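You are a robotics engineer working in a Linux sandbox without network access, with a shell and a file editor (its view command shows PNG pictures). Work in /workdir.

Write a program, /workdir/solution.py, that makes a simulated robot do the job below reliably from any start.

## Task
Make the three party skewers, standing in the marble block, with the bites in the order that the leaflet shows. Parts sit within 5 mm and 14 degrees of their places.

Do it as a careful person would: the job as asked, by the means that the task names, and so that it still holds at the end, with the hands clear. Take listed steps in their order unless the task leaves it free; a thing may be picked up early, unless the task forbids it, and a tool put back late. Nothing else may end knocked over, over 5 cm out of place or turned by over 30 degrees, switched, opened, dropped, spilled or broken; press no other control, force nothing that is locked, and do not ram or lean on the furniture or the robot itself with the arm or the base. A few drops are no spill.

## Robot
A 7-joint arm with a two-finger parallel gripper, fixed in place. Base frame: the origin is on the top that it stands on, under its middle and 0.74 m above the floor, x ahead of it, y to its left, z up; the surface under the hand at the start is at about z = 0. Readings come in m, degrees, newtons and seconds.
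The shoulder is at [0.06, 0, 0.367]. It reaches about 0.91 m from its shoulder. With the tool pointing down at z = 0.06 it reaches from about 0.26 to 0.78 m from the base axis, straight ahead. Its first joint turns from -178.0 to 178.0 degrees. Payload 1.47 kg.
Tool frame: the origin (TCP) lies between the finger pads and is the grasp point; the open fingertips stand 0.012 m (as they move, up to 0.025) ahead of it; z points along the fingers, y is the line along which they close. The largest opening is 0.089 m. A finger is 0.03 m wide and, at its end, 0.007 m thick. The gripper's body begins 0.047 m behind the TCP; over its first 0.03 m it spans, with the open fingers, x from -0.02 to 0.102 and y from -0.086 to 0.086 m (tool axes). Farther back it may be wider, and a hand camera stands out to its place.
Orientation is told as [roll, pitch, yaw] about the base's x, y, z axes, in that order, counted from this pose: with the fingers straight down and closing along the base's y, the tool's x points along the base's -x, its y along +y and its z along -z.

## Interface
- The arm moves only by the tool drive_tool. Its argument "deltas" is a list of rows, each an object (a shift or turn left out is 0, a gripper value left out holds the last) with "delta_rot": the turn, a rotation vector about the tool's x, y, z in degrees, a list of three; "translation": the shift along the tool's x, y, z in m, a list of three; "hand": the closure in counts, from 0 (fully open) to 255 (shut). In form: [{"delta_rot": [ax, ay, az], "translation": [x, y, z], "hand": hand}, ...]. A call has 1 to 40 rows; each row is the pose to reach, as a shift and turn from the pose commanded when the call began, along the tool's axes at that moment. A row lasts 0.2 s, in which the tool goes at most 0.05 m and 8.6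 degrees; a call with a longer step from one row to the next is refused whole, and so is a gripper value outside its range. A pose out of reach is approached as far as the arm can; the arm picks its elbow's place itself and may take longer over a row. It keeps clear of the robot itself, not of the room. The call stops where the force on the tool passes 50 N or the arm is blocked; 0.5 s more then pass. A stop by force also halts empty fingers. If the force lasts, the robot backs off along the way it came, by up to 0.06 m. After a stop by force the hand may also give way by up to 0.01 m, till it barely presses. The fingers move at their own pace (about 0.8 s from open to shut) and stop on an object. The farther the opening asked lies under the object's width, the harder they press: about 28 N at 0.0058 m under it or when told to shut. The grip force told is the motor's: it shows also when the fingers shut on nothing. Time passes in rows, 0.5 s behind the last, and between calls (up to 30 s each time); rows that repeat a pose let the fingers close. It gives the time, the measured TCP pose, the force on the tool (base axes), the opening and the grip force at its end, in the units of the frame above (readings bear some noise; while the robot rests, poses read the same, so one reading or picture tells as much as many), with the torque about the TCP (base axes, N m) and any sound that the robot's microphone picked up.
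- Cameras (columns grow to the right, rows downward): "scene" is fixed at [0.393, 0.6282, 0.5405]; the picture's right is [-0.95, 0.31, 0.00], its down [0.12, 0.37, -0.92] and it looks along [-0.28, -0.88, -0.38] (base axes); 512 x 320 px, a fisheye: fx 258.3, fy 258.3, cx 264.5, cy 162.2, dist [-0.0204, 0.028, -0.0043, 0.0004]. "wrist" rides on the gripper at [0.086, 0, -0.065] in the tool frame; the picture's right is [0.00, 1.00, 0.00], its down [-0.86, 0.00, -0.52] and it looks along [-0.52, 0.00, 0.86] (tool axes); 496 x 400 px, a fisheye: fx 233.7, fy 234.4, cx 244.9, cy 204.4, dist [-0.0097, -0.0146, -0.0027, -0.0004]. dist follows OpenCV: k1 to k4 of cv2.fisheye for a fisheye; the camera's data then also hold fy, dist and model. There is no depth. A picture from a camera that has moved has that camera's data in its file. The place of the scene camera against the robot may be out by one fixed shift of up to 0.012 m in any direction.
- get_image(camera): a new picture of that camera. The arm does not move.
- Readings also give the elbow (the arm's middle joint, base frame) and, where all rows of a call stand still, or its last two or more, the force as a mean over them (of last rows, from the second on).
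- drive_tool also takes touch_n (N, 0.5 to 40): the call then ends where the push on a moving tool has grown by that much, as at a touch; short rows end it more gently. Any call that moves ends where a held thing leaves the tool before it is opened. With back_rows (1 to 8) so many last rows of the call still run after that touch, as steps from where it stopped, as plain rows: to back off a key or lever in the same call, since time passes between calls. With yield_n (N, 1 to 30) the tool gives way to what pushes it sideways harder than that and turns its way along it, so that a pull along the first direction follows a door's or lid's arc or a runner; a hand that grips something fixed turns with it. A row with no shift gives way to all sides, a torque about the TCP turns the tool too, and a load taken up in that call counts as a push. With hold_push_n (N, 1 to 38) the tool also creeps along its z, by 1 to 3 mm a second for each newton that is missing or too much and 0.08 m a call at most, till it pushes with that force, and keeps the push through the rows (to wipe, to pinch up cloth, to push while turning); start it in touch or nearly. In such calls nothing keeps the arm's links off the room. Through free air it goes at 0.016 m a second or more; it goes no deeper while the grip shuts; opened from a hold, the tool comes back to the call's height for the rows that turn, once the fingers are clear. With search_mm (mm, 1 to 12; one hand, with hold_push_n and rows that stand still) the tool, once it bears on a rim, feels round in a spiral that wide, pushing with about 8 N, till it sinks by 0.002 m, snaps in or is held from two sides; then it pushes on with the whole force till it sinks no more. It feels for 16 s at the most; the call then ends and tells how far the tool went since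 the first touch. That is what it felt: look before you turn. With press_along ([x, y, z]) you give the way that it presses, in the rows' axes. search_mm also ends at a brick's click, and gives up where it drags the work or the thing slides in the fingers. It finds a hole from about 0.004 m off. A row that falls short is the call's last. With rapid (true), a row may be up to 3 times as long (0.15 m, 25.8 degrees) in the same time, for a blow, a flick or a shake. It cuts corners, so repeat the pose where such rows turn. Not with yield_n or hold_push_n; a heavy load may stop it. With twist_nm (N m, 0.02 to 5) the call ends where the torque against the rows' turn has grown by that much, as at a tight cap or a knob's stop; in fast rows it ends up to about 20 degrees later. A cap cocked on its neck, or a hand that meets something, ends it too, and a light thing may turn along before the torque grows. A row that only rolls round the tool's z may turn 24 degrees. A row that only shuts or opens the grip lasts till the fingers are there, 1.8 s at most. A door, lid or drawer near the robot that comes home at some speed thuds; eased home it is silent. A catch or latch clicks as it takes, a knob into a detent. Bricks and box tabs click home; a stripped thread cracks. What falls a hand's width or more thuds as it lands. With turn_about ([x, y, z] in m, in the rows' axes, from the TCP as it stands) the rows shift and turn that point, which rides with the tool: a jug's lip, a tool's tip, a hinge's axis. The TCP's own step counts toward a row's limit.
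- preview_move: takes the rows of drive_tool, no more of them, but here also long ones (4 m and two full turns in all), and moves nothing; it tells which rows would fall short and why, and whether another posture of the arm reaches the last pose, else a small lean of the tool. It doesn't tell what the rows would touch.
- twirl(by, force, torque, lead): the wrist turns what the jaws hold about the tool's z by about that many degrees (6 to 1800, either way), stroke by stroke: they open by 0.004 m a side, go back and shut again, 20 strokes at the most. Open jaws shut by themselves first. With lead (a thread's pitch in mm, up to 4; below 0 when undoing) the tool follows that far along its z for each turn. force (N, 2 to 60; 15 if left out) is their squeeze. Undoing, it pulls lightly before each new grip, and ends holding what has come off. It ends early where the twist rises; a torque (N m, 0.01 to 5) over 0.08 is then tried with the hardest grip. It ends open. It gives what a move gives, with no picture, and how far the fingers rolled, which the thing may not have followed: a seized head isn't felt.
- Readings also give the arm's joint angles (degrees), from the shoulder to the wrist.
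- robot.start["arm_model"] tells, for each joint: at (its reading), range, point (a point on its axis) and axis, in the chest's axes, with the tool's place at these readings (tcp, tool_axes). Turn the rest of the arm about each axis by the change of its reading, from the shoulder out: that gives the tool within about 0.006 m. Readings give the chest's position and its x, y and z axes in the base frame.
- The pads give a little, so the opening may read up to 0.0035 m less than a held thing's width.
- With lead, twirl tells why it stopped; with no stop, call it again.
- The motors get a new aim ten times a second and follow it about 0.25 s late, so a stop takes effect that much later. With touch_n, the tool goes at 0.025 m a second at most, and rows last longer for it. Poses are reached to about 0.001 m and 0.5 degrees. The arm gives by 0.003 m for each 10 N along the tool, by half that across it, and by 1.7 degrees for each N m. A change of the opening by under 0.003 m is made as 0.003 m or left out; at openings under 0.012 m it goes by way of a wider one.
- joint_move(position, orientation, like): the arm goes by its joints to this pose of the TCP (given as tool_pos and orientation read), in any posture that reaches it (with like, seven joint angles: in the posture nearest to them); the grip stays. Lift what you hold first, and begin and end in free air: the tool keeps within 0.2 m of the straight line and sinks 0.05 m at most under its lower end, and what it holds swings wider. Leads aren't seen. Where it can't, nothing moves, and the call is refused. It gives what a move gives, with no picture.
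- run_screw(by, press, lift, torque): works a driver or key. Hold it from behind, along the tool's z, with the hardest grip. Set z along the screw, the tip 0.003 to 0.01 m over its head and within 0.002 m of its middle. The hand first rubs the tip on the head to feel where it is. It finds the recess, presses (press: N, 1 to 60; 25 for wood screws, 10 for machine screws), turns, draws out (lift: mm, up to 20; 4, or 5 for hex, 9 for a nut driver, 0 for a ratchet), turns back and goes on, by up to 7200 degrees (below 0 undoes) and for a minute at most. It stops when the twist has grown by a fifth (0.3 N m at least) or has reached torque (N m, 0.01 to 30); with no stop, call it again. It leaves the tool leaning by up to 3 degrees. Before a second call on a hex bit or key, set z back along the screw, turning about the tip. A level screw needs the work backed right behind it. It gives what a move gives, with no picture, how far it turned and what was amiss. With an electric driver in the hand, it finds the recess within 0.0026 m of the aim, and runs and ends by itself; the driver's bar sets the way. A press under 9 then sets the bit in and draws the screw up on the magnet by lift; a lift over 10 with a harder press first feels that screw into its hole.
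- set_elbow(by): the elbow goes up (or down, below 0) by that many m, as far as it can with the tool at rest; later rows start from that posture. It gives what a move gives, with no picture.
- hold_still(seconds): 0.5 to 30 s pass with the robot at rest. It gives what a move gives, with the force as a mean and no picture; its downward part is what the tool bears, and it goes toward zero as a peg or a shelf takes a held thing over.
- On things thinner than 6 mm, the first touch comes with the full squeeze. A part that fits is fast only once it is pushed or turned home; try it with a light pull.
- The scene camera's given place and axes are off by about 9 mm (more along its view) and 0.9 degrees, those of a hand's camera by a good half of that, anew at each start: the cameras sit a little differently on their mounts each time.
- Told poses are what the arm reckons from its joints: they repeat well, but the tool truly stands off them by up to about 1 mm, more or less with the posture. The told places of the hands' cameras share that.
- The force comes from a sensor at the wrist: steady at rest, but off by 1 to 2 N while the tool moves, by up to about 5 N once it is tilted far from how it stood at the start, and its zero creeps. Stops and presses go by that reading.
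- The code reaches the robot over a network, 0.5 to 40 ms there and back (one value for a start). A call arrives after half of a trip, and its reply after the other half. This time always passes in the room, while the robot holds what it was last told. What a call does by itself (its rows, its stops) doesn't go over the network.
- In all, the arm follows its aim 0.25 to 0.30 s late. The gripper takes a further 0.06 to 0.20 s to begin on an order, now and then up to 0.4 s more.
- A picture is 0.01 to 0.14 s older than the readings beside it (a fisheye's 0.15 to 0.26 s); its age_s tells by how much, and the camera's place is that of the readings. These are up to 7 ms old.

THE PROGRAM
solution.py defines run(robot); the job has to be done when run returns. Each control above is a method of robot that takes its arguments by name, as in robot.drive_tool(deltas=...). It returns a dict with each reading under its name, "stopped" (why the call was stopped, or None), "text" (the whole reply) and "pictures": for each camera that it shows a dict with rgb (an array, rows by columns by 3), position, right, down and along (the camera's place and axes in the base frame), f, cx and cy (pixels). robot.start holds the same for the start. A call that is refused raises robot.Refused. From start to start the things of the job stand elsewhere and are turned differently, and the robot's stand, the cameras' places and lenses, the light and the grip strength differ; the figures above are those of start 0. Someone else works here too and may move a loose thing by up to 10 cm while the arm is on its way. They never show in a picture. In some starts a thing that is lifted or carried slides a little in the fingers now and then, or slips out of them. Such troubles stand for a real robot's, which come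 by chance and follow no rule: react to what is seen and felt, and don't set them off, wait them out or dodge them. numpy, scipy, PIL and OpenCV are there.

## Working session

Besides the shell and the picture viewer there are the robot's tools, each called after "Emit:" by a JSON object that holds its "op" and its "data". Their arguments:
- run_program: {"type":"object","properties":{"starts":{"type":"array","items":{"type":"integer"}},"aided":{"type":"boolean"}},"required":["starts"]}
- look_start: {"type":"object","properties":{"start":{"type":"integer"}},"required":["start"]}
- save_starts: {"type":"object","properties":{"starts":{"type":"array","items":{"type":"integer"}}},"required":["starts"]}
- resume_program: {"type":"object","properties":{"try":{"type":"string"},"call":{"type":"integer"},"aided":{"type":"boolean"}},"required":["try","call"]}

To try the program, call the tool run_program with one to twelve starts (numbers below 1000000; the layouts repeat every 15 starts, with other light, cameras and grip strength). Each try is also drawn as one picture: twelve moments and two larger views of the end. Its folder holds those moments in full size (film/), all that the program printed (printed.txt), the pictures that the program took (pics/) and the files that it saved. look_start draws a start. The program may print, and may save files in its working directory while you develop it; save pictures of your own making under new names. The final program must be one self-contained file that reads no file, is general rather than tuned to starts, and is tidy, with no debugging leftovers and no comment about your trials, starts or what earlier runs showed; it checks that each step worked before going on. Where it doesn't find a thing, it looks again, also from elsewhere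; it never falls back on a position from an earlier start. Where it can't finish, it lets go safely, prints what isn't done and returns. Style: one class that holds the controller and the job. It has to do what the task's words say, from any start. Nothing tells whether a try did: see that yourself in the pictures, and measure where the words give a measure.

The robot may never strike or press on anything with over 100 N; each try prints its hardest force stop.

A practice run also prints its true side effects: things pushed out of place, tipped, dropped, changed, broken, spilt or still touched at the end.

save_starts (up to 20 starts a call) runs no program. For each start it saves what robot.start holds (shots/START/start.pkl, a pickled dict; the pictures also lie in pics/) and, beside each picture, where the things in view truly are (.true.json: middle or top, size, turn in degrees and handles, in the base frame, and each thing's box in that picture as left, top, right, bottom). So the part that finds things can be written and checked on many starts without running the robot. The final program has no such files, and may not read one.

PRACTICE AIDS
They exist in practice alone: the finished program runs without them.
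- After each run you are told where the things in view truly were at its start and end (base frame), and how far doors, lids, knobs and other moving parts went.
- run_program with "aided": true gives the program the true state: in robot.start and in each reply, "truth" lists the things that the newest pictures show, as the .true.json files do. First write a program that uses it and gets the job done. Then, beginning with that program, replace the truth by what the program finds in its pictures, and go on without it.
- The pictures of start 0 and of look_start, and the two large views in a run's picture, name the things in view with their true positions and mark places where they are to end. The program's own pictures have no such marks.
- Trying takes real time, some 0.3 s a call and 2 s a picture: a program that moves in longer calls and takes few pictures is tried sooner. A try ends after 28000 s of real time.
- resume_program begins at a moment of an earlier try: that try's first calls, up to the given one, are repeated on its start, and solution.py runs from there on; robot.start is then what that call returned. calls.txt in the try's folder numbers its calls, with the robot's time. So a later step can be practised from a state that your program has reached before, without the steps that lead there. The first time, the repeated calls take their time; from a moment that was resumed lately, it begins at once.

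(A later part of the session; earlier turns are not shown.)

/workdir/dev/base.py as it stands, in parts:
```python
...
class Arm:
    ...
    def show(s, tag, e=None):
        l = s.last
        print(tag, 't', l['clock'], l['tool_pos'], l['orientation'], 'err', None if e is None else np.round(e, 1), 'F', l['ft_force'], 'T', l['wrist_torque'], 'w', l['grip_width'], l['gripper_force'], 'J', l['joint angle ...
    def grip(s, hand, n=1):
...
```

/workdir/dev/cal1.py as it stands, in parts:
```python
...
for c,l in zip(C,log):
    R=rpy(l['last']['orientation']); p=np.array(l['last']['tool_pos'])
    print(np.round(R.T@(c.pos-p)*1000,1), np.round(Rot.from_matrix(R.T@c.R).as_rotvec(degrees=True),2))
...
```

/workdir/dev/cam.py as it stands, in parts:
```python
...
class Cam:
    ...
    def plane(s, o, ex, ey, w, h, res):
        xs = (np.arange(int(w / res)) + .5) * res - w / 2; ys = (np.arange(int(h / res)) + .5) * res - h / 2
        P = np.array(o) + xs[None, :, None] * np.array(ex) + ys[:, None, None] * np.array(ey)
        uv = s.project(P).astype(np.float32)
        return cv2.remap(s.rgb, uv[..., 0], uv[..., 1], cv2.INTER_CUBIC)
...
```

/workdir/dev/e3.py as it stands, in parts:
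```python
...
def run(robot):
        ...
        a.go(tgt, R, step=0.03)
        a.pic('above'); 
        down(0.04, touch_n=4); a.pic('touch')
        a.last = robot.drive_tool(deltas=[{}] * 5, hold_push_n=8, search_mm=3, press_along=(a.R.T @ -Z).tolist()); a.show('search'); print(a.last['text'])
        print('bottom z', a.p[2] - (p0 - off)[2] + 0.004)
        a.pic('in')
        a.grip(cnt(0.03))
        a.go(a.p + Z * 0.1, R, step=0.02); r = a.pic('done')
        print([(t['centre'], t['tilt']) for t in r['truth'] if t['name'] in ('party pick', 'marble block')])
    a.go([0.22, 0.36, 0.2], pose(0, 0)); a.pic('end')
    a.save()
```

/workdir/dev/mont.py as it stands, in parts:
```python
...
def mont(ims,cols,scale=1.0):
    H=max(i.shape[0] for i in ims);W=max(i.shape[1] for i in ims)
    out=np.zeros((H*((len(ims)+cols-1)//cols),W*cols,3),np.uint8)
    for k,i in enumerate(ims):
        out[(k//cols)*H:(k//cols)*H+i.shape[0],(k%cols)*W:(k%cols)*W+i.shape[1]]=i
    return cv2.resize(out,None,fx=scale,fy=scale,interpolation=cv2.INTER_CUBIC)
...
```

```bash
cd /workdir && python3 - <<'EOF'
import sys; sys.path.insert(0,'dev')
from cam import *; from mont import mont
import pickle, json
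ims=[]
def truth(s):
    T={}
    for c in ['wrist','scene']:
        for t in json.load(open(f'shots/{s}/pics/000_{c}.true.json'))['things']: T[(t['name'],tuple(t['centre']))]=t
    return list(T.values())
for s in range(15,55):
    d=pickle.load(open(f'shots/{s}/start.pkl','rb')); T=truth(s); T0=truth(s%15)
    b=[t for t in T if t['name']=='marble block'][0]; b0=[t for t in T0 if t['name']=='marble block'][0]
    p=d['pictures']['wrist']
    print(s,b['centre']==b0['centre'],d['tool_pos'],p['rgb'].shape,p['f'],p['cx'],p['cy'],p['dist'],[ (t['name'],t['centre'],t['yaw']) for t in T if 'leaf' in t['name']])
    im=p['rgb'][:,:,::-1].copy(); cv2.putText(im,str(s),(5,30),0,1,(0,255,255),2); ims.append(im)
cv2.imwrite('v/a.png',mont(ims,8,0.5))
EOF
```

```text
15 True [0.3338, 0.287, 0.2526] (400, 496, 3) 233.7 244.9 204.4 [-0.0097 -0.0146 -0.0027 -0.0004] []
16 True [0.4551, -0.0872, 0.2859] (400, 496, 3) 233.7 244.9 204.4 [-0.0097 -0.0146 -0.0027 -0.0004] []
17 True [0.4504, -0.1067, 0.3526] (400, 496, 3) 233.7 244.9 204.4 [-0.0097 -0.0146 -0.0027 -0.0004] []
18 False [0.3293, 0.4093, 0.3507] (400, 496, 3) 233.7 244.9 204.4 [-0.0097 -0.0146 -0.0027 -0.0004] []
19 True [0.455, 0.2791, 0.2872] (400, 496, 3) 233.7 244.9 204.4 [-0.0097 -0.0146 -0.0027 -0.0004] []
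20 True [0.3693, 0.1286, 0.2494] (400, 496, 3) 233.7 244.9 204.4 [-0.0097 -0.0146 -0.0027 -0.0004] []
21 True [0.3125, 0.2392, 0.2726] (400, 496, 3) 233.7 244.9 204.4 [-0.0097 -0.0146 -0.0027 -0.0004] []
22 True [0.316, 0.2687, 0.258] (400, 496, 3) 233.7 244.9 204.4 [-0.0097 -0.0146 -0.0027 -0.0004] []
23 True [0.2039, 0.3476, 0.3357] (400, 496, 3) 233.7 244.9 204.4 [-0.0097 -0.0146 -0.0027 -0.0004] []
24 True [0.3822, 0.1742, 0.3491] (400, 496, 3) 233.7 244.9 204.4 [-0.0097 -0.0146 -0.0027 -0.0004] []
25 True [0.4352, -0.1573, 0.3086] (400, 496, 3) 233.7 244.9 204.4 [-0.0097 -0.0146 -0.0027 -0.0004] []
26 True [0.4038, 0.2262, 0.3411] (400, 496, 3) 233.7 244.9 204.4 [-0.0097 -0.0146 -0.0027 -0.0004] []
27 True [0.4472, -0.1199, 0.3206] (400, 496, 3) 233.7 244.9 204.4 [-0.0097 -0.0146 -0.0027 -0.0004] []
28 True [0.1258, 0.4363, 0.2487] (400, 496, 3) 233.7 244.9 204.4 [-0.0097 -0.0146 -0.0027 -0.0004] []
29 True [0.3643, 0.1296, 0.2672] (400, 496, 3) 233.7 244.9 204.4 [-0.0097 -0.0146 -0.0027 -0.0004] []
30 True [0.0367, 0.4271, 0.3318] (400, 496, 3) 233.7 244.9 204.4 [-0.0097 -0.0146 -0.0027 -0.0004] []
31 True [0.438, -0.2961, 0.2938] (400, 496, 3) 233.7 244.9 204.4 [-0.0097 -0.0146 -0.0027 -0.0004] []
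32 True [0.4623, 0.0186, 0.2746] (400, 496, 3) 233.7 244.9 204.4 [-0.0097 -0.0146 -0.0027 -0.0004] []
33 False [0.4494, -0.1105, 0.3472] (400, 496, 3) 233.7 244.9 204.4 [-0.0097 -0.0146 -0.0027 -0.0004] []
34 True [0.4018, 0.2119, 0.3389] (400, 496, 3) 233.7 244.9 204.4 [-0.0097 -0.0146 -0.0027 -0.0004] []
35 True [0.4402, -0.1437, 0.3462] (400, 496, 3) 233.7 244.9 204.4 [-0.0097 -0.0146 -0.0027 -0.0004] []
36 True [0.534, 0.0133, 0.2536] (400, 496, 3) 233.7 244.9 204.4 [-0.0097 -0.0146 -0.0027 -0.0004] []
37 True [0.5012, -0.185, 0.2549] (400, 496, 3) 233.7 244.9 204.4 [-0.0097 -0.0146 -0.0027 -0.0004] []
38 True [0.2323, 0.3168, 0.2762] (400, 496, 3) 233.7 244.9 204.4 [-0.0097 -0.0146 -0.0027 -0.0004] []
39 True [0.391, 0.1102, 0.3573] (400, 496, 3) 233.7 244.9 204.4 [-0.0097 -0.0146 -0.0027 -0.0004] []
40 True [0.4247, 0.0337, 0.3452] (400, 496, 3) 233.7 244.9 204.4 [-0.0097 -0.0146 -0.0027 -0.0004] []
41 True [0.5067, -0.017, 0.342] (400, 496, 3) 233.7 244.9 204.4 [-0.0097 -0.0146 -0.0027 -0.0004] []
42 True [-0.0074, -0.4864, 0.3515] (400, 496, 3) 233.7 244.9 204.4 [-0.0097 -0.0146 -0.0027 -0.0004] []
43 True [0.2653, 0.2957, 0.297] (400, 496, 3) 233.7 244.9 204.4 [-0.0097 -0.0146 -0.0027 -0.0004] []
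44 True [0.4563, 0.0718, 0.2639] (400, 496, 3) 233.7 244.9 204.4 [-0.0097 -0.0146 -0.0027 -0.0004] []
45 False [0.0795, 0.492, 0.2806] (400, 496, 3) 233.7 244.9 204.4 [-0.0097 -0.0146 -0.0027 -0.0004] []
46 True [0.4848, -0.2242, 0.2685] (400, 496, 3) 233.7 244.9 204.4 [-0.0097 -0.0146 -0.0027 -0.0004] []
47 True [0.409, 0.3286, 0.3415] (400, 496, 3) 233.7 244.9 204.4 [-0.0097 -0.0146 -0.0027 -0.0004] []
48 False [0.4809, -0.1939, 0.281] (400, 496, 3) 233.7 244.9 204.4 [-0.0097 -0.0146 -0.0027 -0.0004] []
49 True [0.3894, 0.1297, 0.3567] (400, 496, 3) 233.7 244.9 204.4 [-0.0097 -0.0146 -0.0027 -0.0004] []
50 True [0.4897, -0.1073, 0.2667] (400, 496, 3) 233.7 244.9 204.4 [-0.0097 -0.0146 -0.0027 -0.0004] []
51 True [0.4041, 0.1824, 0.3262] (400, 496, 3) 233.7 244.9 204.4 [-0.0097 -0.0146 -0.0027 -0.0004] []
52 True [0.398, -0.2353, 0.3194] (400, 496, 3) 233.7 244.9 204.4 [-0.0097 -0.0146 -0.0027 -0.0004] []
53 True [0.3311, 0.3431, 0.2835] (400, 496, 3) 233.7 244.9 204.4 [-0.0097 -0.0146 -0.0027 -0.0004] []
54 True [0.4404, 0.0275, 0.3123] (400, 496, 3) 233.7 244.9 204.4 [-0.0097 -0.0146 -0.0027 -0.0004] []
```

View /workdir/v/a.png

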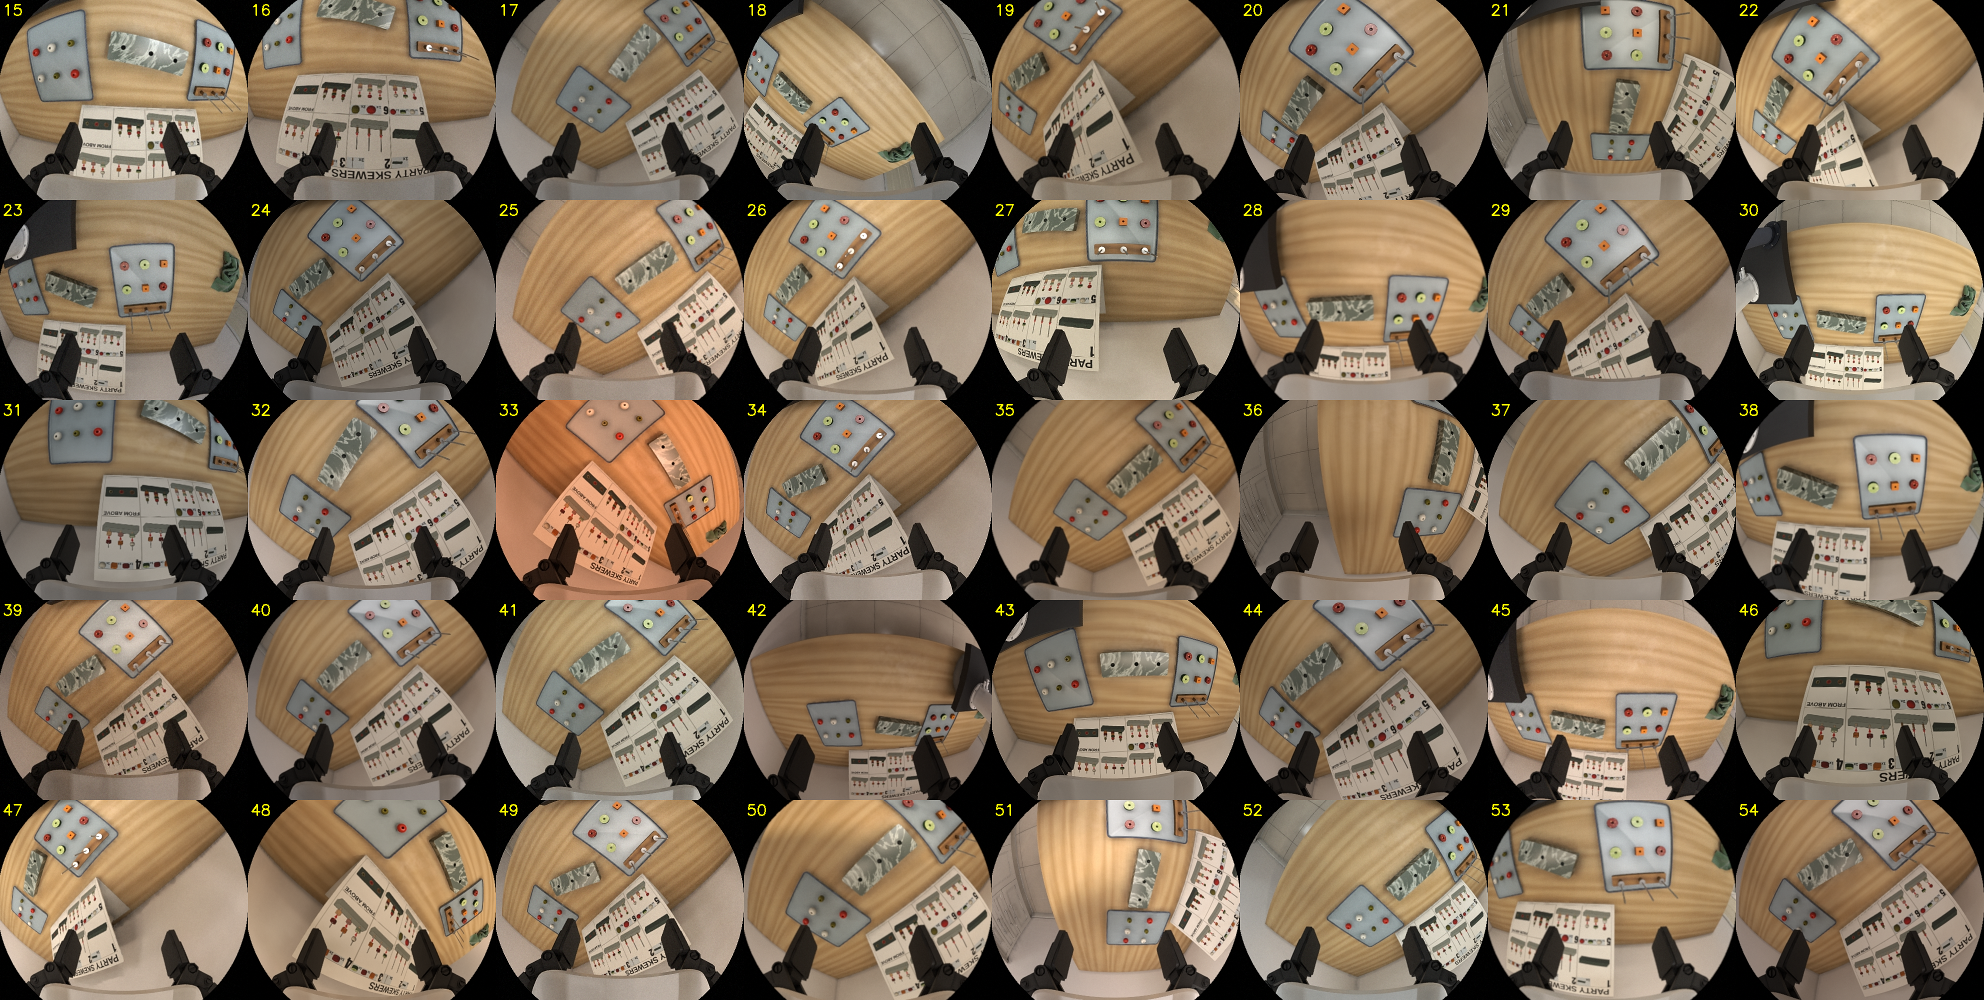

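```bash
cd /workdir && cat > dev/tr.py <<'EOF'
import json, pickle, numpy as np
def truth(s):
    T={}
    for c in ['wrist','scene']:
        for t in json.load(open(f'/workdir/shots/{s}/pics/000_{c}.true.json'))['things']: T[(t['name'],tuple(t['centre']))]=t
    return list(T.values())
def start(s): return pickle.load(open(f'/workdir/shots/{s}/start.pkl','rb'))
def kit(s):
    T=truth(s)
    L=np.mean([t['centre'] for t in T if t['name'].split()[0] in('cheddar','salami','cucumber')],0)
    R=np.mean([t['centre'] for t in T if t['name'].split()[0] in('queen','pierced','mozzarella')],0)
    u=(R-L)*[1,1,0]; u/=np.linalg.norm(u); a=np.round(np.degrees(np.arctan2(u[1],u[0]))/45)*45
    u=np.array([np.cos(np.radians(a)),np.sin(np.radians(a)),0])
    return (L+R)/2*[1,1,0],u,np.array([-u[1],u[0],0])
EOF
python3 - <<'EOF'
import sys; sys.path.insert(0,'dev')
from cam import *; from mont import mont; from tr import *
def grid(im,res,step=0.1):
    im=im[:,:,::-1].copy(); h,w=im.shape[:2]; ov=im.copy()
    for k in range(-30,31):
        x=int(w/2+k*step/res); y=int(h/2+k*step/res)
        col=(0,0,255) if k==0 else (0,255,255)
        cv2.line(ov,(x,0),(x,h),col); cv2.line(ov,(0,y),(w,y),col)
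    return cv2.addWeighted(im,.7,ov,.3,0)
ims=[]
for s in (0,46,17,33,4,5,51,37,8,39,40,41):
    o,u,v=kit(s); d=start(s); print(s,o@u,o@v)
    im=grid(Cam(d['pictures']['wrist']).plane(o+0.1*v,u,-v,1.6,1.0,0.0025),0.0025); cv2.putText(im,str(s),(5,30),0,1,(0,255,255),2); ims.append(im)
for s,dv in ((10,0.48),(4,0.48),(3,0.48)):
    o,u,v=kit(s); d=start(s)
    im=grid(Cam(d['pictures']['scene']).plane(o+dv*v+[0,0,0.5],u,[0,0,-1],1.6,1.0,0.0025),0.0025); ims.append(im)
cv2.imwrite('v/a.png',mont(ims,3))
EOF
```

```text
0 -0.3476666666666667 0.27925
46 0.15225 0.26441666666666663
17 0.3496053777316489 0.2788946996129941
33 -0.370465027776652 0.26498826624965877
4 0.36186189527221574 0.2705272693689533
5 0.3952726906832801 0.2720004084964252
51 0.45425 0.27666666666666667
37 0.3447734813935408 0.28561221403426623
8 -0.14908333333333332 0.26383333333333336
39 0.3653385036130496 0.27730370935532433
40 0.35932809597296395 0.2691719813716791
41 0.3933281470350171 0.2777161883110165
```

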